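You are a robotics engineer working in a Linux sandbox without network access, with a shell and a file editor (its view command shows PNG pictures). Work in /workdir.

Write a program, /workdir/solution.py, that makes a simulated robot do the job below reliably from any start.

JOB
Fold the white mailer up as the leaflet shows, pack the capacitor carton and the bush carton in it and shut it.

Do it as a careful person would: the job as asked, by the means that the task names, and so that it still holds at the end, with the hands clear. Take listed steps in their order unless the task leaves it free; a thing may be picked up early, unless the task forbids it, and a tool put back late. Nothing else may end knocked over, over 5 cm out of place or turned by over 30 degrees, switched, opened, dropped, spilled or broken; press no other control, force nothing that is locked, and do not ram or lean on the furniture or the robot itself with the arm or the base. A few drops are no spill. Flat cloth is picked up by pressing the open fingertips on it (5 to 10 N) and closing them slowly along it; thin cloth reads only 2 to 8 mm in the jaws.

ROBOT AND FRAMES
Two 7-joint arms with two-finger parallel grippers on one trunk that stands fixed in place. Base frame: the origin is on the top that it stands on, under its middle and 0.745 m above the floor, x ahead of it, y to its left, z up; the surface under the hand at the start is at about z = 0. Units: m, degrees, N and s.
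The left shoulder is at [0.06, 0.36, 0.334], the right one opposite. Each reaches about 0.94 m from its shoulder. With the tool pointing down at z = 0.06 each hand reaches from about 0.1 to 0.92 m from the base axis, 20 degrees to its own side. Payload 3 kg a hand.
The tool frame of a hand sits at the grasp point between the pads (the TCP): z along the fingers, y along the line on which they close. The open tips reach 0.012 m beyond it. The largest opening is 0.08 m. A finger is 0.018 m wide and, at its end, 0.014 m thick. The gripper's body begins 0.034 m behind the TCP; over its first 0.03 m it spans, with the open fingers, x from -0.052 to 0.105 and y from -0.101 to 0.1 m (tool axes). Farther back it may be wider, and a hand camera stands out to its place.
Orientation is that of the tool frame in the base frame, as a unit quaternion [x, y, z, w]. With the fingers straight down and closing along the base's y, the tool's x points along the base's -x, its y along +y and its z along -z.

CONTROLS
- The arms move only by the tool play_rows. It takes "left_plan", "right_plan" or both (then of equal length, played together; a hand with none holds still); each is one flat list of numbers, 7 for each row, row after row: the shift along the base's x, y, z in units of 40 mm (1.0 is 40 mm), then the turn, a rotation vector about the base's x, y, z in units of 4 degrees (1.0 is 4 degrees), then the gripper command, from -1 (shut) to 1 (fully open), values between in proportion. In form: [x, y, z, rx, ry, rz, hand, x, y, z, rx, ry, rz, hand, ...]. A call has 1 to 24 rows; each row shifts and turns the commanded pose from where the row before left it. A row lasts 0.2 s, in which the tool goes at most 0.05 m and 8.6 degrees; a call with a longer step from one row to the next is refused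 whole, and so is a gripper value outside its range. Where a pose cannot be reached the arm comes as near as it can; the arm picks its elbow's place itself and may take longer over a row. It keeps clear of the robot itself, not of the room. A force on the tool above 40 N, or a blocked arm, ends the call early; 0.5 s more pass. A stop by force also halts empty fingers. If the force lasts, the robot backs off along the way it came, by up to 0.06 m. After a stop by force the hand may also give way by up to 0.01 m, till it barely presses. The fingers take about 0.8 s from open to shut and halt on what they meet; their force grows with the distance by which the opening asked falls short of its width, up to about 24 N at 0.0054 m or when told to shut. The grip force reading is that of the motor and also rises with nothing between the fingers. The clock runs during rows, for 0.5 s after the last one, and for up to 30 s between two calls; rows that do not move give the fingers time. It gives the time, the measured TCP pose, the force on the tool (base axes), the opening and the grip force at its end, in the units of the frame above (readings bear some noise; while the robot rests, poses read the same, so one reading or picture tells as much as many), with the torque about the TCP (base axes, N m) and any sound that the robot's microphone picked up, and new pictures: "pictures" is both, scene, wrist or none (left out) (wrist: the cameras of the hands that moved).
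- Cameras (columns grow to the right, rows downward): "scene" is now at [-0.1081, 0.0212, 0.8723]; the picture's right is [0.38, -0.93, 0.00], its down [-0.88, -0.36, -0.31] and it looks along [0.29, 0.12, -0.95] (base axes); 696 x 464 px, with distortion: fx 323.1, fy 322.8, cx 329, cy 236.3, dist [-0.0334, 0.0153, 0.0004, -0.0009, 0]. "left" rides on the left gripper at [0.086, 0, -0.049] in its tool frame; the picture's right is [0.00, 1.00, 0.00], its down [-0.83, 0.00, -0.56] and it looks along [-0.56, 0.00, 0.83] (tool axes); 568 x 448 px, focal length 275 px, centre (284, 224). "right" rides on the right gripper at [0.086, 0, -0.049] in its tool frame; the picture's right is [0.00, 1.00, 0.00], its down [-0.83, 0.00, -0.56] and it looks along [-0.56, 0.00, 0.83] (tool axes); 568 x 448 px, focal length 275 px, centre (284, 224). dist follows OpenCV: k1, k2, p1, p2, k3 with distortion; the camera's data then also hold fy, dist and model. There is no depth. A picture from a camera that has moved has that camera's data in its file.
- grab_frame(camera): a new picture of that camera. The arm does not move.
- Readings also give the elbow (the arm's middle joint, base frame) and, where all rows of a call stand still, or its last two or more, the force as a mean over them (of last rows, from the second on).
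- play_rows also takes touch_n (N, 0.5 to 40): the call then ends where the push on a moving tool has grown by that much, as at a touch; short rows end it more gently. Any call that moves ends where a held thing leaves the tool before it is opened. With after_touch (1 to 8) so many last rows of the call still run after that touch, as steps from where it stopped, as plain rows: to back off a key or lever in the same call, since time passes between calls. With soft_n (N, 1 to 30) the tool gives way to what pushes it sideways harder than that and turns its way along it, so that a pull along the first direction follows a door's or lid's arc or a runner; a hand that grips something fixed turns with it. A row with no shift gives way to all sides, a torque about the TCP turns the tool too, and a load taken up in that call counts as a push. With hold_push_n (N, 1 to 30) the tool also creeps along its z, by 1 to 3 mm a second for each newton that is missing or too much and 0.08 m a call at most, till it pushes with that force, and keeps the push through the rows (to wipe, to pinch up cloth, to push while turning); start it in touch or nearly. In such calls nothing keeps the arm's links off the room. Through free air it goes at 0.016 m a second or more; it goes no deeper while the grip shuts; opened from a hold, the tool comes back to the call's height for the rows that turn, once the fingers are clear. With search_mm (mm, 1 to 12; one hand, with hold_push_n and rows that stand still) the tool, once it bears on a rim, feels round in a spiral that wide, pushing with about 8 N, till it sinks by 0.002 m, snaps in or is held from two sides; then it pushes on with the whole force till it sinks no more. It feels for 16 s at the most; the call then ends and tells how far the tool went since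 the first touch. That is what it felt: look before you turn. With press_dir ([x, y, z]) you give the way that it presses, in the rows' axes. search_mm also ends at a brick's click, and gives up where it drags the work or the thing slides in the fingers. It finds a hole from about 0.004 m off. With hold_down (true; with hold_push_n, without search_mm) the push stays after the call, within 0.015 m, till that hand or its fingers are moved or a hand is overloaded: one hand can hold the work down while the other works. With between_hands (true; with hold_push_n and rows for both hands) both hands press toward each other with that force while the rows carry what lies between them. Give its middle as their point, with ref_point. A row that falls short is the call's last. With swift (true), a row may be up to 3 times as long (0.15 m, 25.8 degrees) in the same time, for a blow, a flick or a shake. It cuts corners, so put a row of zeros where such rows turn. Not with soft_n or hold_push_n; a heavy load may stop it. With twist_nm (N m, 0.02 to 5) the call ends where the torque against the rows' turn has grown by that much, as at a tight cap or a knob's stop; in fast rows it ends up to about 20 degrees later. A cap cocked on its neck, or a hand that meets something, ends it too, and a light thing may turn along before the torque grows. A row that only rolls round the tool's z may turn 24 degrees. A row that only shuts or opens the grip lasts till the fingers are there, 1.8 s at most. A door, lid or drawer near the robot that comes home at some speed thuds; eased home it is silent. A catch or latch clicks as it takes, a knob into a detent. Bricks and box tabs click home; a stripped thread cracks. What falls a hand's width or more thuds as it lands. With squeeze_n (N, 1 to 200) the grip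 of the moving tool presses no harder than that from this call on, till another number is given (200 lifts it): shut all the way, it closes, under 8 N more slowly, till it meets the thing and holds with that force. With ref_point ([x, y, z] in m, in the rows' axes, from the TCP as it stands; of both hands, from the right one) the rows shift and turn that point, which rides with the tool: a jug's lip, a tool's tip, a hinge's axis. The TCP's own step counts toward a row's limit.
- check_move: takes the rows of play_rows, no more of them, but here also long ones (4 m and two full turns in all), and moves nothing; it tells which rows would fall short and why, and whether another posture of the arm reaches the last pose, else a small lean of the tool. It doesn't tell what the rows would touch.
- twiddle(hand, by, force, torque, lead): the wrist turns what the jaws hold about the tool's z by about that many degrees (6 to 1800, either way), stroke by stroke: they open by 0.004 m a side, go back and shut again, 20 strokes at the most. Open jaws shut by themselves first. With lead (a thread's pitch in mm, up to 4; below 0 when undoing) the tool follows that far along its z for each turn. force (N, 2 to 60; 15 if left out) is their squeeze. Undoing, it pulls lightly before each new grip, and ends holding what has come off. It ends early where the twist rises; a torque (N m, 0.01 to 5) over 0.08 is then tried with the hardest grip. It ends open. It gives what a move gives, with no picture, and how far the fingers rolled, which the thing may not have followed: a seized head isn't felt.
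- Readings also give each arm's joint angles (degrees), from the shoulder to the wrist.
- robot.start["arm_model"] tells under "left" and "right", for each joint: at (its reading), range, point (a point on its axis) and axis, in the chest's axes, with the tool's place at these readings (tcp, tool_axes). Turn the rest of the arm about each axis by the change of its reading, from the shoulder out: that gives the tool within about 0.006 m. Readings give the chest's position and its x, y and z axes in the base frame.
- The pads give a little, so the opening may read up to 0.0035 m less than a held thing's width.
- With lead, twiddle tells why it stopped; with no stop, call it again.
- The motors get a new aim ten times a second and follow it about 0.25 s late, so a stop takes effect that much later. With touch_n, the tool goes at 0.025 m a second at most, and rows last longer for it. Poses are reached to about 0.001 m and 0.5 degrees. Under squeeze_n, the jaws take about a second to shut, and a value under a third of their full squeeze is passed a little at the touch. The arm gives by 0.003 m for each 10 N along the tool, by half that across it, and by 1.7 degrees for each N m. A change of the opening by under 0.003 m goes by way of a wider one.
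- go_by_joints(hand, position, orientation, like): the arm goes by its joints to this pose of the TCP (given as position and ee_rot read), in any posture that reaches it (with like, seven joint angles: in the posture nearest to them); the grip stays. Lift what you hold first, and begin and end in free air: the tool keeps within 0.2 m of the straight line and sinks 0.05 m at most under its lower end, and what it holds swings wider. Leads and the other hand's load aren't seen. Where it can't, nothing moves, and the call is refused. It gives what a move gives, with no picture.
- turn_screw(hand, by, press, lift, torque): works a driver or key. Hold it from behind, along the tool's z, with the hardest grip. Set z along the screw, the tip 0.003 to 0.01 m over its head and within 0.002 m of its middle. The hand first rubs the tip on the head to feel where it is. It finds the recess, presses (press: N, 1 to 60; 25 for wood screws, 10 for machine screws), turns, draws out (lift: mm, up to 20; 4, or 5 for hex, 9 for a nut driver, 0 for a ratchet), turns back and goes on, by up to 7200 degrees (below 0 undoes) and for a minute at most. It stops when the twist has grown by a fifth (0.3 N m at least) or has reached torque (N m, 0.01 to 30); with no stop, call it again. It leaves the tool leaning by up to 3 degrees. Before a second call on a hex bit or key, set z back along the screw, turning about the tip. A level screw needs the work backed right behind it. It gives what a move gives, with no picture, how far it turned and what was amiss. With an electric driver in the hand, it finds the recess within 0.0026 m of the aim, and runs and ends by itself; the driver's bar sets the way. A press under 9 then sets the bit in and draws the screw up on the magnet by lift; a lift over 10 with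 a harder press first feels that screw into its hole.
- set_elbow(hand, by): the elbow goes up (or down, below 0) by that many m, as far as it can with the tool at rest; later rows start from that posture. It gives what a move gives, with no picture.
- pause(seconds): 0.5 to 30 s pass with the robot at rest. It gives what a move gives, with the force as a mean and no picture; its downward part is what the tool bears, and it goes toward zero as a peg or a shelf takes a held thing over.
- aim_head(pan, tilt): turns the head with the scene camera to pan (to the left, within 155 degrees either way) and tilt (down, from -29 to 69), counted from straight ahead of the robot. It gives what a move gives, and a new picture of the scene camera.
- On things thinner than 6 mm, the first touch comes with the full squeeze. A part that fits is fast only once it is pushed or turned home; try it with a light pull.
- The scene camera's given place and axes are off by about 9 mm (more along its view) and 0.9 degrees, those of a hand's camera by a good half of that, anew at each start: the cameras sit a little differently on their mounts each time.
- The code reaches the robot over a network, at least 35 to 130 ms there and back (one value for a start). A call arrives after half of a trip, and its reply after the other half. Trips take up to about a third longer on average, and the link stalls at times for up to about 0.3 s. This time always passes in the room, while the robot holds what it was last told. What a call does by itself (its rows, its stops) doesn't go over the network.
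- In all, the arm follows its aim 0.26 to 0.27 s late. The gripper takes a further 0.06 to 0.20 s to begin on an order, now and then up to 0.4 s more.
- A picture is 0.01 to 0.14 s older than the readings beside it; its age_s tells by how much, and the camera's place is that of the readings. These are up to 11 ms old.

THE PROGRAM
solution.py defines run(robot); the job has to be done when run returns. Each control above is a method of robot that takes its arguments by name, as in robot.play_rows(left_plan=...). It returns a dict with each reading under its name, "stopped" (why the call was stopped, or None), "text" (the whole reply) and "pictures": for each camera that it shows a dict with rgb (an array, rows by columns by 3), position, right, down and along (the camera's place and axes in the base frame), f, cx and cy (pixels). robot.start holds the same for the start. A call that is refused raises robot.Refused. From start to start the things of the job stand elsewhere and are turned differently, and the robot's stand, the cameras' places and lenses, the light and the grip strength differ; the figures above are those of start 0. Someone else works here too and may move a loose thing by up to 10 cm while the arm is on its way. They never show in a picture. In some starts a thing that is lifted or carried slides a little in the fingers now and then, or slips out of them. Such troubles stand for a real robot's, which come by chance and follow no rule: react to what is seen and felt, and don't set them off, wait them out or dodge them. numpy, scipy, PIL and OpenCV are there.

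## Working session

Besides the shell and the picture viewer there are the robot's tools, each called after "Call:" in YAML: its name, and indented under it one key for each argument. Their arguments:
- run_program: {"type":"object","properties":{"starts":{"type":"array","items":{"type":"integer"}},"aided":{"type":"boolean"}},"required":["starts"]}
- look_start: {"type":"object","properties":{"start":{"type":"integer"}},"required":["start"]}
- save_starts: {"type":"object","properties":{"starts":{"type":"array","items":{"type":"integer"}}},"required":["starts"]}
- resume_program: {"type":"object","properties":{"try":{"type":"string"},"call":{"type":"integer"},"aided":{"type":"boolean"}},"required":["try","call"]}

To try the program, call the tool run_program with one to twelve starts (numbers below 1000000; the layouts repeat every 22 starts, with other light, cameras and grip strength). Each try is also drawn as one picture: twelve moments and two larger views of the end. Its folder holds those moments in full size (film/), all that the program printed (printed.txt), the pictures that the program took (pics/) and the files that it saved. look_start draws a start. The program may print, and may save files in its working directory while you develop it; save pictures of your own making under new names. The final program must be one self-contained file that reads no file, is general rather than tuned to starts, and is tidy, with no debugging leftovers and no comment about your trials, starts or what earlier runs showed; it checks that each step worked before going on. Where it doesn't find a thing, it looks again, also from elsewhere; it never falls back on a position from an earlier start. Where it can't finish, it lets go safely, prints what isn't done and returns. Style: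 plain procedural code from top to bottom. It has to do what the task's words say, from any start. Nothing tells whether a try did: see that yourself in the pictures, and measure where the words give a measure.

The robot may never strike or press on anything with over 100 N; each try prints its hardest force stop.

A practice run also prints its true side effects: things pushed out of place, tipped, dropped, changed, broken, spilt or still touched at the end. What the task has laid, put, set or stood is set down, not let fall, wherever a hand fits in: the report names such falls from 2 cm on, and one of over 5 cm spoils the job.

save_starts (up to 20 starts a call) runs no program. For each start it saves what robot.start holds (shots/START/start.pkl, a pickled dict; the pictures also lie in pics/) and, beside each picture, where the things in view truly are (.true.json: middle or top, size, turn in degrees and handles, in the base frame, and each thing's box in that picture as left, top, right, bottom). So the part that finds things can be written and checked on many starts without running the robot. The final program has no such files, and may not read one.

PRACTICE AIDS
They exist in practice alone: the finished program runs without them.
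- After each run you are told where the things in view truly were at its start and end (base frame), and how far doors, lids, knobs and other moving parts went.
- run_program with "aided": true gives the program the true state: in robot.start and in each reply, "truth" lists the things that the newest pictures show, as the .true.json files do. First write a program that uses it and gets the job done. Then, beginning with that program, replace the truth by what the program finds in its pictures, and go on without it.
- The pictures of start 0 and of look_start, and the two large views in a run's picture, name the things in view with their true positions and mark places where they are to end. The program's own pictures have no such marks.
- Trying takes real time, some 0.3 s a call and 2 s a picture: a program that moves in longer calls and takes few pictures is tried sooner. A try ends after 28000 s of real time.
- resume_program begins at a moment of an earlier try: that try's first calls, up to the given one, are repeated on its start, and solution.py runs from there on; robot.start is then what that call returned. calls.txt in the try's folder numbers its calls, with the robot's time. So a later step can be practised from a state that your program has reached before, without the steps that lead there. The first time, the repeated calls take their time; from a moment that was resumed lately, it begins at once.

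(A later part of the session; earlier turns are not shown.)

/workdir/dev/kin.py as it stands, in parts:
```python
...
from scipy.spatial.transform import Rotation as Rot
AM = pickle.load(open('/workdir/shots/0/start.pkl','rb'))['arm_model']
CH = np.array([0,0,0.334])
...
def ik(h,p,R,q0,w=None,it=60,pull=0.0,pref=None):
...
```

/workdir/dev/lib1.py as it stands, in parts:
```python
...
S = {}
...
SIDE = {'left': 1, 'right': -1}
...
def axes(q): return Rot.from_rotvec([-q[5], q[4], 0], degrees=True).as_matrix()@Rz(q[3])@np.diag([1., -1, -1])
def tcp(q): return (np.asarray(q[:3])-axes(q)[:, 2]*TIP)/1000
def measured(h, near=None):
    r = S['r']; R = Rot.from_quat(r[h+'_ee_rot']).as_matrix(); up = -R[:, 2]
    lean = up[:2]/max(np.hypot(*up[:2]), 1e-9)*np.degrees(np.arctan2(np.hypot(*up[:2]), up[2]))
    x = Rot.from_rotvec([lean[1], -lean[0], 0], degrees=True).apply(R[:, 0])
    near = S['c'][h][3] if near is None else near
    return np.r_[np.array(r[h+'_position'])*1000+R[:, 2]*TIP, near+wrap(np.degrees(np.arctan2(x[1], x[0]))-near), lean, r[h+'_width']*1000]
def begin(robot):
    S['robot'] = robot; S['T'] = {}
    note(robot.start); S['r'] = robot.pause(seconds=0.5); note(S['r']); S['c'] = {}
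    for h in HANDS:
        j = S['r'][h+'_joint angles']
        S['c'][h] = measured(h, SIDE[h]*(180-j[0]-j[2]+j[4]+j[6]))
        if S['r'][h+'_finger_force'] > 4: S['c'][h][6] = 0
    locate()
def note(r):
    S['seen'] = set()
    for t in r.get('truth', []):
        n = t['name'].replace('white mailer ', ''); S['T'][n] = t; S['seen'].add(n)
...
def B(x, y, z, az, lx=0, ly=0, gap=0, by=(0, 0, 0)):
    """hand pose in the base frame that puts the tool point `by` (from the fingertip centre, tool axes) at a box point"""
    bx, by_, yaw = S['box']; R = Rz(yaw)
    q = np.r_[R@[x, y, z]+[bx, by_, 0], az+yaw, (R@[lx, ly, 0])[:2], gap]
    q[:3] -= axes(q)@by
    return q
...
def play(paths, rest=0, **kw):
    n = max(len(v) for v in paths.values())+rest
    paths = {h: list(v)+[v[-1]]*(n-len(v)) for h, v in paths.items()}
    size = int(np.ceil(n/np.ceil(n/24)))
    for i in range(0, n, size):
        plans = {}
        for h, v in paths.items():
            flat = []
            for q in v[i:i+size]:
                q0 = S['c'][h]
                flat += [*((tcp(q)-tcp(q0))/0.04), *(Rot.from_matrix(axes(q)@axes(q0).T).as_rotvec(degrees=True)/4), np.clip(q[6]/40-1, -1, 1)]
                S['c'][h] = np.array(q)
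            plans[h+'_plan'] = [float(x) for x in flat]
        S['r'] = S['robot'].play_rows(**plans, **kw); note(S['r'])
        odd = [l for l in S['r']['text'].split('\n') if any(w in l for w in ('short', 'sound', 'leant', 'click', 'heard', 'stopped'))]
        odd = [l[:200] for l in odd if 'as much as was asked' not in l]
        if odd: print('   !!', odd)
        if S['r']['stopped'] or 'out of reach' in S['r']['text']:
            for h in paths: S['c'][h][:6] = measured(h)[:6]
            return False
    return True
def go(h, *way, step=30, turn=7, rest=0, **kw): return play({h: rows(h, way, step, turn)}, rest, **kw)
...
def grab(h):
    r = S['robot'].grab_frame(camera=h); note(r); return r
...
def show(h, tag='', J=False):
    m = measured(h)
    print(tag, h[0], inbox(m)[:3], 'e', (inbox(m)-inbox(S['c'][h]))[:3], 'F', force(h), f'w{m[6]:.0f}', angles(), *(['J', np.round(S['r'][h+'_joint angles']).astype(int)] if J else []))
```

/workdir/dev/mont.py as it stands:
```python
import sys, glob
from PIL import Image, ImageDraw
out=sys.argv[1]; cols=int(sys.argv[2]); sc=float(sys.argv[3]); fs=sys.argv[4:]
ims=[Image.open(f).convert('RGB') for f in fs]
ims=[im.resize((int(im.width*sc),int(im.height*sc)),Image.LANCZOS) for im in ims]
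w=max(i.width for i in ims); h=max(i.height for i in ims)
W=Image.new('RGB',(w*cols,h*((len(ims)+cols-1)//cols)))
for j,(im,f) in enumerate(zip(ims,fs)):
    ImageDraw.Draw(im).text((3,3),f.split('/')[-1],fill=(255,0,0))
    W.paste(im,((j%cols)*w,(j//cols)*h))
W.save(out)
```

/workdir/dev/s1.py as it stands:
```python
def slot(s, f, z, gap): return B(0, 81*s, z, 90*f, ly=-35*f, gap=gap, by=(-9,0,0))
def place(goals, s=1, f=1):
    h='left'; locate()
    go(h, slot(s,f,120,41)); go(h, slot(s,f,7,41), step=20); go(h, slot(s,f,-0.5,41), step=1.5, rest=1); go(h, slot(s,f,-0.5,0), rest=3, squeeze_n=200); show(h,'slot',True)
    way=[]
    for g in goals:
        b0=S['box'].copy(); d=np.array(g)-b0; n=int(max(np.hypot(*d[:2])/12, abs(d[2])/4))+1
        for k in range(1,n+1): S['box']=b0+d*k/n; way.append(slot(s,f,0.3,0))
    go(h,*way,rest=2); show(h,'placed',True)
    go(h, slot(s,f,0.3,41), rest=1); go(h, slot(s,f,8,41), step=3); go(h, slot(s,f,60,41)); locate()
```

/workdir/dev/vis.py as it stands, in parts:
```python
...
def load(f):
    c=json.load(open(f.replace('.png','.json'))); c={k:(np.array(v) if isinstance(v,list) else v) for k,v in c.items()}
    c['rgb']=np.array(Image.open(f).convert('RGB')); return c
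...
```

Call:
run_program:
  starts: [0]
  aided: true

```text
start 0: the program ran to its end; ended at 71 s after 30 calls; force stops 1, the hardest at 40 N; side effects: none; picture: runs/019_start0/film.png
truly, at the start (base frame, m): white mailer middle [0.19, -0.055, 0.002], turned 111.0 degrees; capacitor carton middle [0.035, 0.228, 0.009], turned -47.0 degrees; white mailer inside top [0.187, -0.057, 0.003], turned 111.0 degrees; bush carton middle [0.17, 0.215, 0.009], turned -129.0 degrees; mailer leaflet middle [0.495, -0.199, 0.133], turned -80.0 degrees; yellow t-shirt middle [0.311, 0.308, 0.032], its own corners (two of the hem, then the upper outer ends) [[0.29, 0.365, 0.001], [0.337, 0.315, 0.001], [0.301, 0.202, 0.004], [0.275, 0.28, 0.001]], the middle of its top edge [0.278, 0.293, 0.059], 18% lying open; switch base leaflet middle [0.579, 0.662, 0.468], turned -90.0 degrees; green shorts middle [0.601, 0.264, 0.031], its own corners (two of the hem, then the upper outer ends) [[0.638, 0.233, 0.001], [0.675, 0.33, 0.002], [0.484, 0.33, 0.002], [0.559, 0.211, 0.002]], the middle of its top edge [0.5, 0.178, 0.001], 22% lying open; white mailer left front ear middle [0.304, -0.127, 0.002], turned to -0.0 degrees (shut 90.0, open 0.0); white mailer front wall middle [0.267, -0.026, 0.002], turned to 0.0 degrees (shut 90.0, open 0.0); white mailer right front ear middle [0.227, 0.075, 0.002], turned to -0.0 degrees (shut 90.0, open 0.0); white mailer left outer wall middle [0.233, -0.165, 0.002], turned to -0.0 degrees (shut 90.0, open 0.0); white mailer left wall top middle [0.245, -0.196, 0.002], turned to 0.0 degrees (shut 90.0, open 0.0); white mailer left inner wall middle [0.256, -0.226, 0.002], turned to 0.0 degrees (shut 90.0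, open 0.0)
truly, at the end (base frame, m): white mailer middle [0.201, -0.042, 0.002], turned 88.0 degrees; capacitor carton middle [0.035, 0.228, 0.009], turned -47.0 degrees; white mailer inside top [0.197, -0.042, 0.003], turned 88.0 degrees; bush carton middle [0.17, 0.215, 0.009], turned -129.0 degrees; white mailer front wall middle [0.283, -0.045, 0.002], turned to -0.1 degrees (shut 90.0, open 0.0); white mailer left front ear middle [0.277, -0.153, 0.002], turned to 0.3 degrees (shut 90.0, open 0.0); white mailer right front ear middle [0.286, 0.063, 0.002], turned to 0.3 degrees (shut 90.0, open 0.0); white mailer left outer wall middle [0.196, -0.16, 0.002], turned to -0.0 degrees (shut 90.0, open 0.0); white mailer left wall top middle [0.195, -0.192, 0.002], turned to -0.0 degrees (shut 90.0, open 0.0); white mailer right outer wall middle [0.206, 0.076, 0.002], turned to -0.0 degrees (shut 90.0, open 0.0); white mailer left inner wall middle [0.194, -0.225, 0.002], turned to -0.0 degrees (shut 90.0, open 0.0); white mailer back wall middle [0.119, -0.038, 0.002], turned to 0.0 degrees (shut 90.0, open 0.0); white mailer left back ear middle [0.116, -0.146, 0.002], turned to 0.0 degrees (shut 90.0, open 0.0); white mailer right wall top middle [0.207, 0.109, 0.002], turned to 0.0 degrees (shut 90.0, open 0.0); mailer leaflet middle [0.501, -0.199, 0.133], turned -82.0 degrees; white mailer right back ear middle [0.125, 0.069, 0.002], turned to 0.2 degrees (shut 90.0, open 0.0)
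truly, parts that move: white mailer left front ear turns from 90 (shut) to 0 (open) degrees: -0 at the start, -0 to 0.3 on the way, 0.3 at the end; white mailer front wall turns from 90 (shut) to 0 (open) degrees: 0 at the start, -0.1 to 0.1 on the way, -0.1 at the end; white mailer right front ear turns from 90 (shut) to 0 (open) degrees: -0 at the start, -0 to 0.3 on the way, 0.3 at the end; white mailer left outer wall turns from 90 (shut) to 0 (open) degrees: -0 at the start, -0 to -0 on the way, -0 at the end; white mailer left wall top turns from 90 (shut) to 0 (open) degrees: 0 at the start, 0 to 0 on the way, -0 at the end; white mailer left inner wall turns from 90 (shut) to 0 (open) degrees: 0 at the start, 0 to 0 on the way, -0 at the end; white mailer left back ear turns from 90 (shut) to 0 (open) degrees: 0 at the start, 0 to 0 on the way, 0 at the end; white mailer right outer wall turns from 90 (shut) to 0 (open) degrees: -0 at the start, -0 to 0.2 on the way, -0 at the end
slot l [ 0.6 86.1  5.8] e [ 0.6 -2.3  1.2] F [-0.1  0.4  5.1] w31 |+ |- @[191. -57.   2.] 21 tilt 0 J [ 40  30  29 137 -17  54  16]
placed l [ 2.5 87.4  5.8] e [ 2.5 -1.   0.4] F [ 0.3 -0.2  0.4] w31 |+ |- @[233. -41.   2.] 0 tilt 0 J [ 40  29  24 136 -32  55   2]
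   !! ['the right forearm leant on something, up to 15 N', 'stopped in row 6 (right hand): the arm was blocked (forearm on something outside); the commanded pose is now the measured one']
above r [  75.1 -215.8  284.6] e [0. 0. 0.] F [ 0.7 -1.   0.5] w80 |+ |- @[233. -41.   2.] 0 tilt 0 J [ 24 -53  -2 168  -2  65  24]
   !! ['the right forearm leant on something, up to 41 N', 'stopped in row 2 (right hand): the arm was blocked (forearm on something outside); the commanded pose is now the measured one']
   !! ['right hand out of reach, approached as far as the arm can: row 10 (row 10: joint 2, 4 at its end (1 is at the shoulder); short by 0.004 m and 0.0 degrees)']
hold r [   9.5 -159.8  184.6] e [0. 0. 0.] F [ 0.9 -1.1  0.3] w80 |+ |- @[233. -41.   2.] 0 tilt 0 J [-15 -98  72 174  72 100  -9]
   !! ['stopped in row 4 (left hand): the force on the tool passed its limit at 40 N (the readings are from after the stop); the commanded pose is now the measured one']
down l [ 75.5 -30.4   3.3] e [ 0.5 -0.4  1.6] F [-2.  -0.5  3.4] w80 |+ |- @[233. -41.   2.] 0 tilt 0 J [ 35  32  20 133 -29  20 -10]
squeeze l [ 76.1 -30.6   2.9] e [ 1.1 -0.6  1.2] F [-0.3  0.1  1.7] w0 |+ |- @[201. -42.   2.] -2 tilt 0
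19.2
5 l [ 75.  -30.4   4.1] e [ 0.  -0.4 -0.2] F [ 0.   0.1 -0.1] w0 |+ |- @[201. -42.   2.] -2 tilt 0
10 l [ 75.3 -30.    5.3] e [ 0.2 -0.  -1.9] F [ 0.2 -0.1  0.3] w0 |+ |- @[201. -42.   2.] -2 tilt 0
16 l [ 75.3 -30.    5.2] e [-0.1 -0.  -5.6] F [0.1 0.2 0.2] w0 |+ |- @[201. -42.   2.] -2 tilt 0
25 l [ 75.2 -30.4  15.3] e [-0.2 -0.4 -4.5] F [-0.2 -0.1  0.4] w0 |+ |- @[201. -42.   2.] -2 tilt 0
35 l [ 75.3 -30.3  24.4] e [-0.1 -0.3 -5.4] F [-0.1 -0.2 -0.1] w0 |+ |- @[201. -42.   2.] -2 tilt 0
45 l [ 74.1 -29.   34.3] e [-1.   1.  -7.2] F [-0.1  0.3 -0.1] w0 |+ |- @[201. -42.   2.] -2 tilt 0
52 l [ 74.6 -29.2  45.9] e [-0.4  0.8 -6.1] F [-0.1  0.1  0.2] w0 |+ |- @[201. -42.   2.] -2 tilt 0
rest l [ 73.6 -30.8  64.5] e [-1.4 -0.8 -5.5] F [-0.4  0.1  0.5] w80 |+ |- @[201. -42.   2.] -2 tilt 0
```

View /workdir/runs/019_start0/film.png

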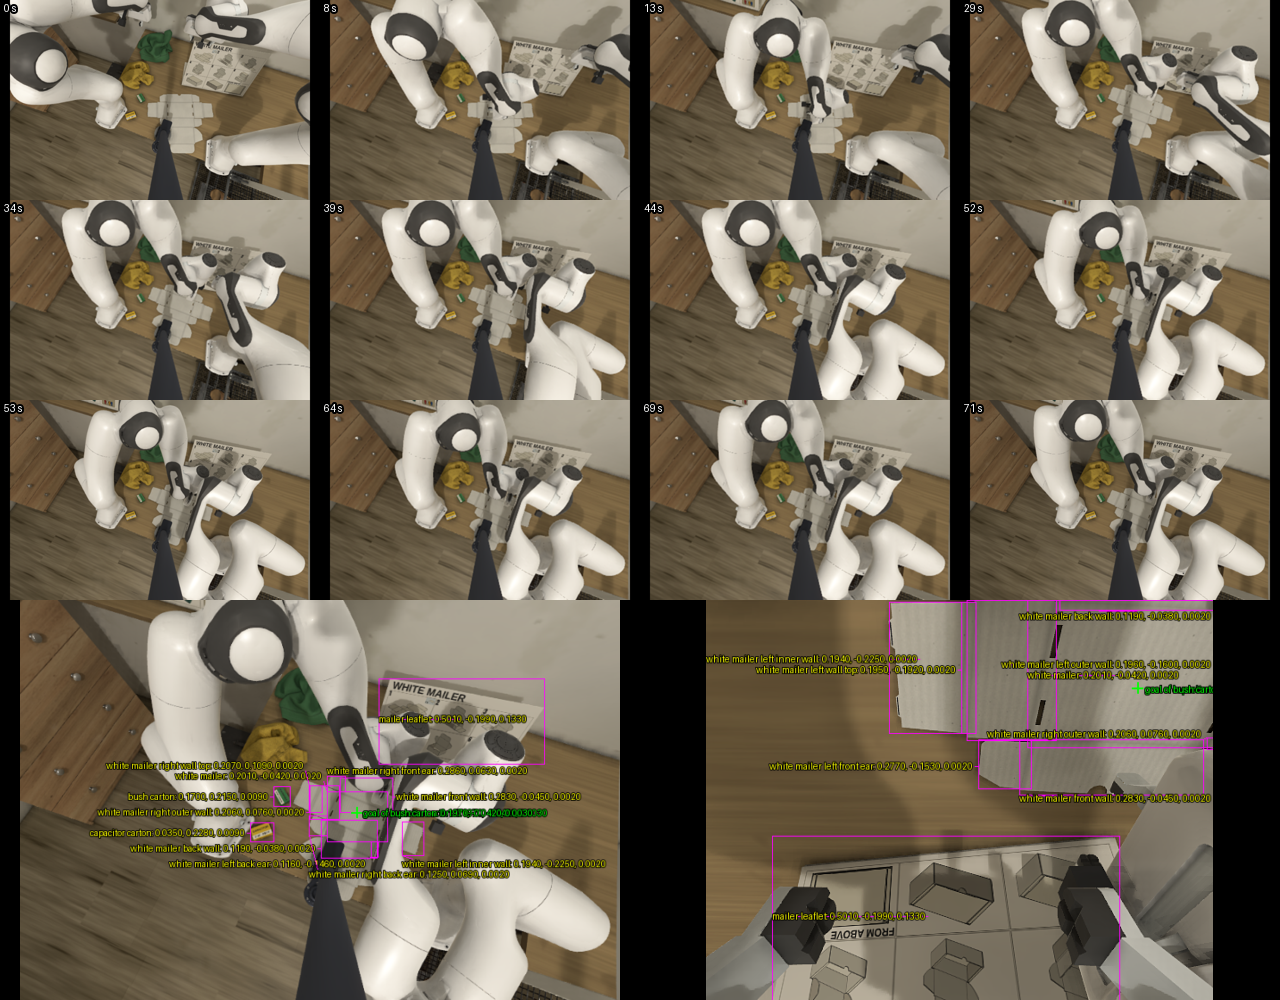

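```bash
cd /workdir && cut -c1-260 runs/019_start0/calls.txt | tail -16
```

```text
15 33.9 s play_rows
16 39.1 s play_rows
17 44.2 s play_rows
18 46.8 s play_rows
19 48.3 s play_rows
20 52.5 s play_rows
21 52.5 s grab_frame
22 58.9 s play_rows
23 60.0 s play_rows
24 61.2 s play_rows
25 62.5 s play_rows
26 64.1 s play_rows
27 65.9 s play_rows
28 67.6 s play_rows
29 69.4 s play_rows
30 70.7 s play_rows
```

```bash
cd /workdir && cat dev/lib1.py dev/s1.py > solution.py; cat >> solution.py <<'EOF'
def run(robot):
    begin(robot)
    go('right', [450,-450,330,-180,0,0,80])
    h='left'
    go(h,[330,30,200,0,0,0,80]); go(h,[300,-30,120,10,35,6,80]); grab(h); show(h,'',True)
    go(h,[250,0,150,80,0,0,80]); go(h,[330,120,130,90,0,25,80]); grab(h); show(h,'',True)
    go(h,[250,0,100,0,0,0,80])
    for az in (0,90,180):
      for z in (5,100):
        for y in (30,-40,-110):
            go(h,[170,y,z+10,az,0,0,80])
            r=robot.check_move(left_plan=[-0.25,0,0,0,0,0,1]*20)
            print(az,z,y,r['text'][:230].replace('\n',' '))
EOF
```

```text
(no output)
```

Call:
run_program:
  starts: [0]
  aided: true

```text
start 0: the program ran to its end; ended at 49 s after 46 calls; force stops 0; side effects: none; picture: runs/020_start0/film.png
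truly, at the start (base frame, m): white mailer middle [0.19, -0.055, 0.002], turned 111.0 degrees; capacitor carton middle [0.035, 0.228, 0.009], turned -47.0 degrees; white mailer inside top [0.187, -0.057, 0.003], turned 111.0 degrees; bush carton middle [0.17, 0.215, 0.009], turned -129.0 degrees; mailer leaflet middle [0.495, -0.199, 0.133], turned -80.0 degrees; yellow t-shirt middle [0.311, 0.308, 0.032], its own corners (two of the hem, then the upper outer ends) [[0.29, 0.365, 0.001], [0.337, 0.315, 0.001], [0.301, 0.202, 0.004], [0.275, 0.28, 0.001]], the middle of its top edge [0.278, 0.293, 0.059], 18% lying open; switch base leaflet middle [0.579, 0.662, 0.468], turned -90.0 degrees; green shorts middle [0.601, 0.264, 0.031], its own corners (two of the hem, then the upper outer ends) [[0.638, 0.233, 0.001], [0.675, 0.33, 0.002], [0.484, 0.33, 0.002], [0.559, 0.211, 0.002]], the middle of its top edge [0.5, 0.178, 0.001], 22% lying open; white mailer left front ear middle [0.304, -0.127, 0.002], turned to -0.0 degrees (shut 90.0, open 0.0); white mailer front wall middle [0.267, -0.026, 0.002], turned to 0.0 degrees (shut 90.0, open 0.0); white mailer right front ear middle [0.227, 0.075, 0.002], turned to -0.0 degrees (shut 90.0, open 0.0); white mailer left outer wall middle [0.233, -0.165, 0.002], turned to -0.0 degrees (shut 90.0, open 0.0); white mailer left wall top middle [0.245, -0.196, 0.002], turned to 0.0 degrees (shut 90.0, open 0.0); white mailer left inner wall middle [0.256, -0.226, 0.002], turned to 0.0 degrees (shut 90.0, open 0.0)
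truly, at the end (base frame, m): white mailer middle [0.19, -0.055, 0.002], turned 111.0 degrees; capacitor carton middle [0.035, 0.228, 0.009], turned -47.0 degrees; white mailer inside top [0.187, -0.057, 0.003], turned 111.0 degrees; bush carton middle [0.17, 0.215, 0.009], turned -129.0 degrees; white mailer back wall middle [0.114, -0.085, 0.002], turned to -0.0 degrees (shut 90.0, open 0.0); white mailer left back ear middle [0.154, -0.185, 0.002], turned to 0.0 degrees (shut 90.0, open 0.0); white mailer left outer wall middle [0.233, -0.165, 0.002], turned to -0.0 degrees (shut 90.0, open 0.0); white mailer left wall top middle [0.245, -0.196, 0.002], turned to 0.0 degrees (shut 90.0, open 0.0); white mailer front wall middle [0.267, -0.026, 0.002], turned to 0.0 degrees (shut 90.0, open 0.0); white mailer lid middle [0.039, -0.113, 0.002], turned to -0.0 degrees (shut 90.0, open 0.0); white mailer left lid wing middle [0.074, -0.205, 0.002], turned to 0.0 degrees (shut 90.0, open 0.0); white mailer left front ear middle [0.304, -0.127, 0.002], turned to -0.0 degrees (shut 90.0, open 0.0); white mailer left inner wall middle [0.256, -0.226, 0.002], turned to 0.0 degrees (shut 90.0, open 0.0); white mailer right back ear middle [0.076, 0.017, 0.002], turned to 0.0 degrees (shut 90.0, open 0.0); white mailer right outer wall middle [0.148, 0.055, 0.002], turned to -0.0 degrees (shut 90.0, open 0.0); white mailer right lid wing middle [0.003, -0.022, 0.002], turned to 0.0 degrees (shut 90.0, open 0.0)
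truly, parts that move: white mailer left front ear turns from 90 (shut) to 0 (open) degrees: -0 at the start, -0 to -0 on the way, -0 at the end; white mailer front wall turns from 90 (shut) to 0 (open) degrees: 0 at the start, 0 to 0 on the way, 0 at the end; white mailer right front ear turns from 90 (shut) to 0 (open) degrees: -0 at the start, -0 to -0 on the way, -0 at the end; white mailer left outer wall turns from 90 (shut) to 0 (open) degrees: -0 at the start, -0 to -0 on the way, -0 at the end; white mailer left wall top turns from 90 (shut) to 0 (open) degrees: 0 at the start, 0 to 0 on the way, 0 at the end; white mailer left inner wall turns from 90 (shut) to 0 (open) degrees: 0 at the start, 0 to 0 on the way, 0 at the end; white mailer right wall top turns from 90 (shut) to 0 (open) degrees: 0 at the start, 0 to 0 on the way, 0 at the end; white mailer right inner wall turns from 90 (shut) to 0 (open) degrees: 0 at the start, 0 to 0 on the way, 0 at the end
t: row 5, 6, 7, 8, 9, 10, 11, 12, 13, 14, 15, 16, 17, 18, 19, 20 (row 5: the arm would meet the robot's body; short by 0.009 m and 0.0 degrees; no clear posture reaches the last pose from here)
90 5 -110 left hand would fall short: row 13, 14, 15, 16, 17, 18, 19, 20 (row 13: the arm would meet the robot's body; short by 0.009 m and 0.0 degrees; no clear posture reaches the last pose from here; it does with the tool turned by [15.0
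90 100 30 left hand would fall short: row 8, 9, 10, 11, 12, 13, 14, 15, 16, 17, 18, 19, 20 (row 8: the arm would meet the robot's body; short by 0.008 m and 0.0 degrees; no clear posture reaches the last pose from here)
90 100 -40 left hand would fall short: row 13, 14, 15, 16, 17, 18, 19, 20 (row 13: the arm would meet the robot's body; short by 0.007 m and 0.0 degrees; no clear posture reaches the last pose from here; it does with the tool turned by [21.0
90 100 -110 left hand would fall short: row 13, 17, 18, 19, 20 (row 13: the arm would meet the robot's body; short by 0.009 m and 0.0 degrees; no clear posture reaches the last pose from here; it does with the tool turned by [15.0, 0.0, 0.0] 
180 5 30 left hand would fall short: row 4, 5, 6, 7, 8, 9, 10, 11, 12, 13, 14, 15, 16, 17, 18, 19, 20 (row 4: the arm would meet the robot's body; short by 0.006 m and 0.0 degrees; no clear posture reaches the last pose from here)
180 5 -40 left hand would fall short: row 5, 6, 7, 8, 9, 10, 11, 12, 13, 14, 15, 16, 17, 18, 19, 20 (row 5: the arm would meet the robot's body; short by 0.005 m and 0.0 degrees; no clear posture reaches the last pose from here)
180 5 -110 left hand would fall short: row 10, 11, 12, 13, 14, 15, 16, 17, 18, 19, 20 (row 10: the arm would meet the robot's body; short by 0.01 m and 0.0 degrees; no clear posture reaches the last pose from here; it does with the tool turn
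180 100 30 left hand would fall short: row 8, 9, 10, 11, 12, 13, 14, 15, 16, 17, 18, 19, 20 (row 8: the arm would meet the robot's body; short by 0.01 m and 0.0 degrees; no clear posture reaches the last pose from here)
180 100 -40 left hand would fall short: row 9, 16, 17, 18, 19, 20 (row 9: the arm would meet the robot's body; short by 0.01 m and 0.0 degrees; no clear posture reaches the last pose from here)
180 100 -110 left hand would fall short: row 12, 13, 14, 15, 16, 17, 18, 19, 20 (row 12: the arm would meet the robot's body; short by 0.009 m and 0.0 degrees; no clear posture reaches the last pose from here; it does with the tool turned by [
```

```bash
cd /workdir && cut -c1-200 runs/020_start0/printed.txt | head -12; python3 dev/mont.py /tmp/m.png 2 1 $(ls runs/020_start0/pics/*left.png | tail -2)
```

```text
 l [109.6 -16.4 117.2] e [-2.  -0.3 -2.8] F [-0.6 -0.5  0.8] w80 |+ |- @[190. -55.   2.] 21 tilt 0 J [  52   16   -3  131   36   60 -148]
 l [191.5 111.9 129.6] e [-1.9 -1.3 -0.4] F [-0.3 -0.7  0.8] w80 |+ |- @[190. -55.   2.] 21 tilt 0 J [  85  -14  -43  167   59   11 -106]
0 5 30 left hand would fall short: row 9, 10, 11, 12, 13, 14, 15, 16, 17, 18, 19, 20 (row 9: the arm would meet the robot's body; short by 0.004 m and 0.0 degrees; no clear posture reaches the last po
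0 5 -40 left hand would fall short: row 10, 11, 12, 13, 14, 15, 16, 17, 18, 19, 20 (row 10: the arm would meet the robot's body; short by 0.006 m and 0.0 degrees; no clear posture reaches the last pos
0 5 -110 left hand would fall short: row 13, 14, 15, 16, 17, 18, 19, 20 (row 13: the arm would meet the robot's body; short by 0.01 m and 0.0 degrees; no clear posture reaches the last pose from here;
0 100 30 left hand would fall short: row 12, 13, 14, 15, 16, 17, 18, 19, 20 (row 12: the arm would meet the robot's body; short by 0.004 m and 0.0 degrees; no clear posture reaches the last pose from 
0 100 -40 left hand would fall short: row 15, 16, 17, 18, 19, 20 (row 15: the arm would meet the robot's body; short by 0.008 m and 0.0 degrees; no clear posture reaches the last pose from here)
0 100 -110 left hand would fall short: row 16, 17, 18, 19, 20 (row 16: the arm would meet the robot's body; short by 0.011 m and 0.0 degrees; no clear posture reaches the last pose from here; it does 
90 5 30 left hand would fall short: row 4, 5, 6, 7, 8, 9, 10, 11, 12, 13, 14, 15, 16, 17, 18, 19, 20 (row 4: the arm would meet the robot's body; short by 0.006 m and 0.0 degrees; no clear posture rea
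90 5 -40 left hand would fall short: row 5, 6, 7, 8, 9, 10, 11, 12, 13, 14, 15, 16, 17, 18, 19, 20 (row 5: the arm would meet the robot's body; short by 0.009 m and 0.0 degrees; no clear posture reach
90 5 -110 left hand would fall short: row 13, 14, 15, 16, 17, 18, 19, 20 (row 13: the arm would meet the robot's body; short by 0.009 m and 0.0 degrees; no clear posture reaches the last pose from her
90 100 30 left hand would fall short: row 8, 9, 10, 11, 12, 13, 14, 15, 16, 17, 18, 19, 20 (row 8: the arm would meet the robot's body; short by 0.008 m and 0.0 degrees; no clear posture reaches the l
```

View /tmp/m.png

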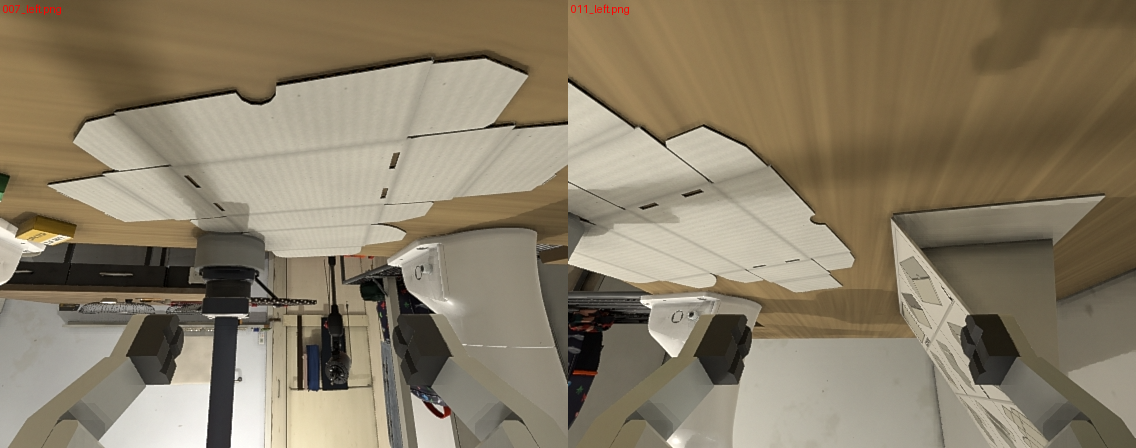

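```bash
cd /workdir
cat > dev/post.py <<'EOF'
import sys; sys.path.insert(0,'/workdir/dev')
from kin import *
exec(open('/workdir/dev/lib1.py').read())
def sols(h,q,n=60,seed=0):
    rng=np.random.default_rng(seed); out=[]
    p,R=tcp(q),axes(q); sh=np.array([.06,.36*SIDE[h]]); az=-SIDE[h]*np.degrees(np.arctan2(*(p[:2]-sh)[::-1]))
    for j5 in range(-160,161,20):
        best=None
        for k in range(6):
            q0=[az+rng.normal()*20,10+rng.normal()*15,rng.normal()*15,150,j5,rng.normal()*20,rng.uniform(-200,110)]
            j,e,P=ik(h,p,R,q0,w=[1,1,1,1,0,1,1])
            c=abs(j[2])+abs(j[1]-10)
            if e<1e-3 and P[3][2]>0.4 and (best is None or c<best[0]): best=(c,j,P)
        if best: print('  ',np.round(best[1]).astype(int),'elbow',np.round(best[2][3]*1000),'wrist',np.round(best[2][4]*1000))
if __name__=='__main__':
    for a in sys.argv[2:]:
        q=np.array(eval(a),float); print(q); sols(sys.argv[1],np.r_[q,np.zeros(7-len(q))])
EOF
python3 dev/post.py right 270,-320,0,-90 270,-320,100,-90 250,-215,63,-90 300,-230,120,-90
```

```text
[ 270. -320.    0.  -90.]
   [   6   21   -3  156 -160   -3   73] elbow [ 251. -344.  598.] wrist [ 354. -345.  219.]
   [  -2   20   -2  159 -140   -1   46] elbow [ 246. -371.  602.] wrist [ 333. -381.  219.]
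   [ -30   20   18  165 -120    7   17] elbow [ 228. -429.  606.] wrist [ 295. -404.  219.]
[ 270. -320.  100.  -90.]
   [  92    7  -89  159 -160  -22   75] elbow [ 141. -315.  647.] wrist [ 355. -343.  319.]
   [  95   16  -97  162 -140  -25   50] elbow [ 135. -277.  641.] wrist [ 338. -376.  319.]
   [ 107  -16  -83  162  140  -25 -209] elbow [ 160. -410.  641.] wrist [ 312. -243.  319.]
[ 250. -215.   63.  -90.]
   [  59   12  -28  154 -160  -17  102] elbow [ 163. -263.  628.] wrist [ 336. -196.  282.]
   [  79   15  -53  157 -140  -18   78] elbow [ 149. -248.  628.] wrist [ 336. -233.  282.]
   [  94   21  -72  161 -120  -23   56] elbow [ 128. -219.  620.] wrist [ 323. -264.  282.]
   [ -19   21   72  161  120  -23 -161] elbow [ 214. -331.  621.] wrist [ 221. -132.  282.]
   [  15   12   28  154  160  -16 -208] elbow [ 181. -286.  629.] wrist [ 291. -137.  282.]
[ 300. -230.  120.  -90.]
   [  88   10  -66  148 -160  -29   95] elbow [ 138. -272.  639.] wrist [ 388. -222.  339.]
   [ 101   21  -84  151 -140  -33   72] elbow [ 118. -227.  627.] wrist [ 384. -257.  339.]
   [-94  68  97 172 -80  70 -12] elbow [ 123. -655.  459.] wrist [ 281. -316.  339.]
   [ 151   69  -97  172   80   70 -111] elbow [-153. -146.  459.] wrist [ 218. -199.  339.]
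   [ 136  -21  -96  151  140  -33 -195] elbow [ 203. -384.  627.] wrist [ 323. -145.  339.]
```

```bash
cd /workdir && python3 - <<'EOF'
s=open('dev/lib1.py').read()
s=s.replace("        odd = [l for l in S['r']['text']","        open('texts.txt','a').write(S['r']['text']+'\\n====\\n')\n        odd = [l for l in S['r']['text']")
s+='''def forward(h, j):
    m = S['model'][h]; R = np.eye(3); t = np.zeros(3)
    for a, p, at, v in zip(m['axis'], m['point'], m['at'], j):
        Q = Rot.from_rotvec(R@a*(v-at), degrees=True).as_matrix(); p = R@p+t
        R, t = Q@R, Q@(t-p)+p
    return R@m['tcp']+t+S['r']['chest position'], R@np.array(m['tool_axes']).T
def posture(h, j, az):
    p, R = forward(h, j)
    S['r'] = S['robot'].go_by_joints(hand=h, position=[float(v) for v in p], orientation=[float(v) for v in Rot.from_matrix(R).as_quat()], like=[float(v) for v in j]); note(S['r'])
    if S['r']['stopped']: print('   !!', S['r']['stopped'])
    S['c'][h][:6] = measured(h, az)[:6]
'''
s=s.replace("S['robot'] = robot; S['T'] = {}","S['robot'] = robot; S['T'] = {}; S['model'] = robot.start.get('arm_model', AM)")
import pickle
am=pickle.load(open('shots/0/start.pkl','rb'))['arm_model']
s=s.replace("S = {}\n","S = {}\nAM = "+repr(am)+"\n",1)
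open('dev/lib1.py','w').write(s)
EOF
python3 - <<'EOF'
import sys; sys.path.insert(0,'/workdir/dev')
from post import *
for j in ([-50,0,0,157,0,23,-50],[-50,0,0,157,-80,0,0],[-50,0,0,157,-160,-23,60],[-20,0,0,157,-160,-23,60],[0,0,0,157,-160,-23,70]):
    p,R,P,A=fk('right',np.radians(j)); print(j,p*1000,R[:,2]*100,R[:,0]*100,P[4]*1000)
EOF
cat dev/lib1.py dev/s1.py > solution.py; cat >> solution.py <<'EOF'
def run(robot):
    begin(robot)
    A,H='left','right'
    go(H,[400,-480,330,-180,0,0,80],[310,-650,300,-180,0,0,80]); show(H,'',True)
    posture(H,[-50,0,0,157,0,23,-50],-180); show(H,'',True)
    posture(H,[-50,0,0,157,-160,-23,60],-130); show(H,S['c'][H],True)
    go(H,[240,-460,100,-110,0,0,80]); show(H,'',True)
    place([(212,-80,0)])
    go(A, B(60,0,100,90,gap=80))
    go(H, B(20,-250,90,-90,gap=80), B(0,-180,40,-90,gap=70)); show(H,'above',True)
    go(H, B(0,-180,7,-90,gap=70)); go(H, B(0,-180,-5.5,-90,gap=70), step=1.2, rest=2); show(H,'hold',True)
    P=lambda x,z,lx,gap=80: np.r_[B(x,-68,z,90,lx=lx,by=(0,40,0))[:6],gap]
    go(A, P(115,8,2)); go(A, P(115,0.6,2), step=1.2, rest=2); show(A,'down',True)
    grab('scene')
    go(A, P(115,0.6,2,0), rest=4, squeeze_n=5); show(A,'squeeze'); print(S['r']['left_finger_force'])
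    for z,lx in ((5,-1),(10,-4),(16,-7.5),(25,-7.5),(35,-7.5),(45,-5),(52,0)):
        go(A, P(115,z,lx,0), step=3, rest=2); show(A,z)
    go(A, P(115,70,0), rest=3); show(A,'rest')
EOF
```

```text
[-50, 0, 0, 157, 0, 23, -50] [ 314.9 -663.7  121.8] [   0.   -0. -100.] [-100.    0.   -0.] [ 258.3 -596.3  328.8]
[-50, 0, 0, 157, -80, 0, 0] [ 385.7 -613.4  144.2] [ 25.1 -29.9 -92. ] [-85.7 -51.1  -6.8] [ 258.3 -596.3  328.8]
[-50, 0, 0, 157, -160, -23, 60] [ 249.9 -500.3  125.6] [ 11.6   6.9 -99.1] [-61.4 -77.9 -12.7] [ 258.3 -596.3  328.8]
[-20, 0, 0, 157, -160, -23, 60] [ 294.6 -386.5  125.6] [  6.6  11.8 -99.1] [-14.3 -98.2 -12.7] [ 349.9 -465.5  328.8]
[0, 0, 0, 157, -160, -23, 70] [ 289.5 -304.7  125.6] [  2.2  13.4 -99.1] [  2.9 -99.1 -13.3] [ 368.5 -360.   328.8]
```

Call:
run_program:
  starts: [0]
  aided: true

```text
start 0: the program ran to its end; ended at 97 s after 36 calls; force stops 0; side effects: none; picture: runs/021_start0/film.png
truly, at the start (base frame, m): white mailer middle [0.19, -0.055, 0.002], turned 111.0 degrees; capacitor carton middle [0.035, 0.228, 0.009], turned -47.0 degrees; white mailer inside top [0.187, -0.057, 0.003], turned 111.0 degrees; bush carton middle [0.17, 0.215, 0.009], turned -129.0 degrees; mailer leaflet middle [0.495, -0.199, 0.133], turned -80.0 degrees; yellow t-shirt middle [0.311, 0.308, 0.032], its own corners (two of the hem, then the upper outer ends) [[0.29, 0.365, 0.001], [0.337, 0.315, 0.001], [0.301, 0.202, 0.004], [0.275, 0.28, 0.001]], the middle of its top edge [0.278, 0.293, 0.059], 18% lying open; switch base leaflet middle [0.579, 0.662, 0.468], turned -90.0 degrees; green shorts middle [0.601, 0.264, 0.031], its own corners (two of the hem, then the upper outer ends) [[0.638, 0.233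, 0.001], [0.675, 0.33, 0.002], [0.484, 0.33, 0.002], [0.559, 0.211, 0.002]], the middle of its top edge [0.5, 0.178, 0.001], 22% lying open; white mailer left front ear middle [0.304, -0.127, 0.002], turned to -0.0 degrees (shut 90.0, open 0.0); white mailer front wall middle [0.267, -0.026, 0.002], turned to 0.0 degrees (shut 90.0, open 0.0); white mailer right front ear middle [0.227, 0.075, 0.002], turned to -0.0 degrees (shut 90.0, open 0.0); white mailer left outer wall middle [0.233, -0.165, 0.002], turned to -0.0 degrees (shut 90.0, open 0.0); white mailer left wall top middle [0.245, -0.196, 0.002], turned to 0.0 degrees (shut 90.0, open 0.0); white mailer left inner wall middle [0.256, -0.226, 0.002], turned to 0.0 degrees (shut 90.0, open 0.0)
truly, at the end (base frame, m): white mailer middle [0.188, -0.08, 0.002], turned 88.0 degrees; capacitor carton middle [0.035, 0.228, 0.009], turned -47.0 degrees; white mailer inside top [0.184, -0.079, 0.003], turned 88.0 degrees; bush carton middle [0.17, 0.215, 0.009], turned -129.0 degrees; white mailer left front ear middle [0.265, -0.19, 0.002], turned to 0.2 degrees (shut 90.0, open 0.0); white mailer front wall middle [0.269, -0.082, 0.002], turned to -0.0 degrees (shut 90.0, open 0.0); white mailer left outer wall middle [0.184, -0.198, 0.002], turned to 0.0 degrees (shut 90.0, open 0.0); white mailer left wall top middle [0.183, -0.23, 0.002], turned to 0.0 degrees (shut 90.0, open 0.0); white mailer left inner wall middle [0.181, -0.263, 0.002], turned to 0.0 degrees (shut 90.0, open 0.0); white mailer right front ear middle [0.272, 0.026, 0.002], turned to 0.1 degrees (shut 90.0, open 0.0); mailer leaflet middle [0.495, -0.199, 0.133], turned -80.0 degrees; white mailer left back ear middle [0.103, -0.185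, 0.002], turned to 0.0 degrees (shut 90.0, open 0.0); white mailer back wall middle [0.105, -0.077, 0.002], turned to 0.0 degrees (shut 90.0, open 0.0); white mailer right outer wall middle [0.192, 0.038, 0.002], turned to 0.0 degrees (shut 90.0, open 0.0); white mailer right wall top middle [0.193, 0.071, 0.002], turned to 0.0 degrees (shut 90.0, open 0.0); white mailer right back ear middle [0.111, 0.031, 0.002], turned to 0.1 degrees (shut 90.0, open 0.0)
truly, parts that move: white mailer left front ear turns from 90 (shut) to 0 (open) degrees: -0 at the start, -0 to 0.2 on the way, 0.2 at the end; white mailer front wall turns from 90 (shut) to 0 (open) degrees: 0 at the start, 0 to 0.2 on the way, -0 at the end; white mailer right front ear turns from 90 (shut) to 0 (open) degrees: -0 at the start, -0 to 0.1 on the way, 0.1 at the end; white mailer left outer wall turns from 90 (shut) to 0 (open) degrees: -0 at the start, -0 to 0.1 on the way, 0 at the end; white mailer left wall top turns from 90 (shut) to 0 (open) degrees: 0 at the start, 0 to 0 on the way, 0 at the end; white mailer left inner wall turns from 90 (shut) to 0 (open) degrees: 0 at the start, 0 to 0 on the way, 0 at the end; white mailer left back ear turns from 90 (shut) to 0 (open) degrees: 0 at the start, 0 to 0 on the way, 0 at the end; white mailer left lid wing turns from 90 (shut) to 0 (open) degrees: 0 at the start, 0 to 0 on the way, 0 at the end
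 r [ -99.2 -597.   299. ] e [ 2.   1.5 -1. ] F [ 0.7 -0.5  0.6] w80 |+ |- @[190. -55.   2.] 21 tilt 0 J [ -1 -39 -44 148 -29  65 -25]
 r [-101.8 -612.5  109.5] e [0. 0. 0.] F [-0.8  0.9 -0.9] w80 |+ |- @[190. -55.   2.] 21 tilt 0 J [-45   0  -5 157   0  23 -50]
[ 251.4 -499.8  113.4 -128.5   -6.9   -4.1   80. ] r [-102.1 -437.3  113.4] e [0. 0. 0.] F [-0.3  1.   0. ] w80 |+ |- @[190. -55.   2.] 21 tilt 0 J [ -45    0   -6  157 -159  -23   59]
 r [ -97.7 -397.   100.8] e [ 0.7 -1.   0.8] F [-0.7 -0.9  0.4] w80 |+ |- @[190. -55.   2.] 21 tilt 0 J [-120  -12   81  162 -150  -23   42]
slot l [ 1.3 87.5  6. ] e [ 1.3 -0.8  1.4] F [-0.1 -0.1  0.3] w32 |+ |- @[191. -55.   2.] 21 tilt 0 J [ 40  30  29 137 -17  53  16]
placed l [ 1.7 89.2  5.8] e [1.7 0.8 0.4] F [0.3 0.1 0.1] w32 |+ |- @[214. -79.   2.] 0 tilt 0 J [ 43  33  26 131 -30  59   4]
   !! ["right hand out of reach, approached as far as the arm can: row 1 (row 1: the arm would meet the robot's body; short by 0.005 m and 1.0 degrees)"]
above r [  24.9 -358.9  100.4] e [0. 0. 0.] F [-0.1  0.3  0.2] w80 |+ |- @[214. -79.   2.] 0 tilt 0 J [-109  -14   73  165 -146  -23   39]
   !! ["right hand out of reach, approached as far as the arm can: row 1 (row 1: the arm would meet the robot's body; short by 0.03 m and 2.0 degrees)"]
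hold r [  26.3 -356.8  100. ] e [  26.3 -176.8  105.5] F [ 0.1 -0.  -0.1] w70 |+ |- @[214. -79.   2.] 0 tilt 0 J [-108  -14   74  165 -146  -23   39]
down l [ 75.7 -68.2   1.8] e [ 0.7 -0.2 -0.2] F [-0.3  0.6  1.7] w80 |+ |- @[214. -79.   2.] 0 tilt 0 J [ 40  38  23 121 -28  26  -6]
squeeze l [ 76.6 -68.7   2.7] e [ 1.6 -0.7  0.7] F [0.7 0.4 4. ] w13 |+ |- @[188. -80.   2.] -2 tilt 0
3.4
5 l [ 74.7 -67.4   3.5] e [-0.3  0.6 -0.8] F [-0.1  0.1  0.7] w0 |+ |- @[188. -80.   2.] -2 tilt 0
10 l [ 75.9 -67.7   6.9] e [ 0.8  0.3 -0.3] F [ 0.1 -0.3 -0.2] w0 |+ |- @[188. -80.   2.] -2 tilt 0
16 l [ 76.4 -68.4  10.6] e [ 1.1 -0.4 -0.2] F [0.4 0.2 0. ] w0 |+ |- @[188. -80.   2.] -2 tilt 0
25 l [ 74.9 -68.8  19.2] e [-0.4 -0.8 -0.6] F [-0.1 -0.2 -0.2] w0 |+ |- @[188. -80.   2.] -2 tilt 0
35 l [ 75.8 -67.8  28.8] e [ 0.5  0.2 -1. ] F [-0.2  0.2  0.3] w0 |+ |- @[188. -80.   2.] -2 tilt 0
45 l [ 76.6 -67.7  40.9] e [ 1.4  0.3 -0.6] F [0.1 0.3 0. ] w0 |+ |- @[188. -80.   2.] -2 tilt 0
52 l [ 76.4 -67.9  51.9] e [ 1.4  0.1 -0.1] F [-0.2  0.2  0.2] w0 |+ |- @[188. -80.   2.] -2 tilt 0
rest l [ 76.3 -68.2  68.8] e [ 1.3 -0.2 -1.2] F [-0.2  0.3  0.1] w80 |+ |- @[188. -80.   2.] -2 tilt 0
```

```bash
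cd /workdir && python3 - <<'EOF'
s=open('solution.py').read()
s=s.replace("posture(H,[-50,0,0,157,0,23,-50],-180); show(H,'',True)","posture(H,[-50,0,0,157,0,23,-50],-180)")
s=s.replace("[310,-650,300,-180,0,0,80]); show(H,'',True)","[330,-680,250,-180,0,0,80])")
s=s.replace("posture(H,[-50,0,0,157,-160,-23,60],-130); show(H,S['c'][H],True)","posture(H,[-50,5,0,157,-160,-18,-20],-50)")
s=s.replace("go(H,[240,-460,100,-110,0,0,80])","go(H,[255,-430,60,-20,0,0,80])")
s=s.replace("go(H, B(20,-250,90,-90,gap=80), B(0,-180,40,-90,gap=70))","go(H, [262,-340,50,-10,0,0,70], [245,-275,40,-30,0,0,70], B(0,-180,30,-90,gap=70))")
open('solution.py','w').write(s)
EOF
```

```text
(no output)
```

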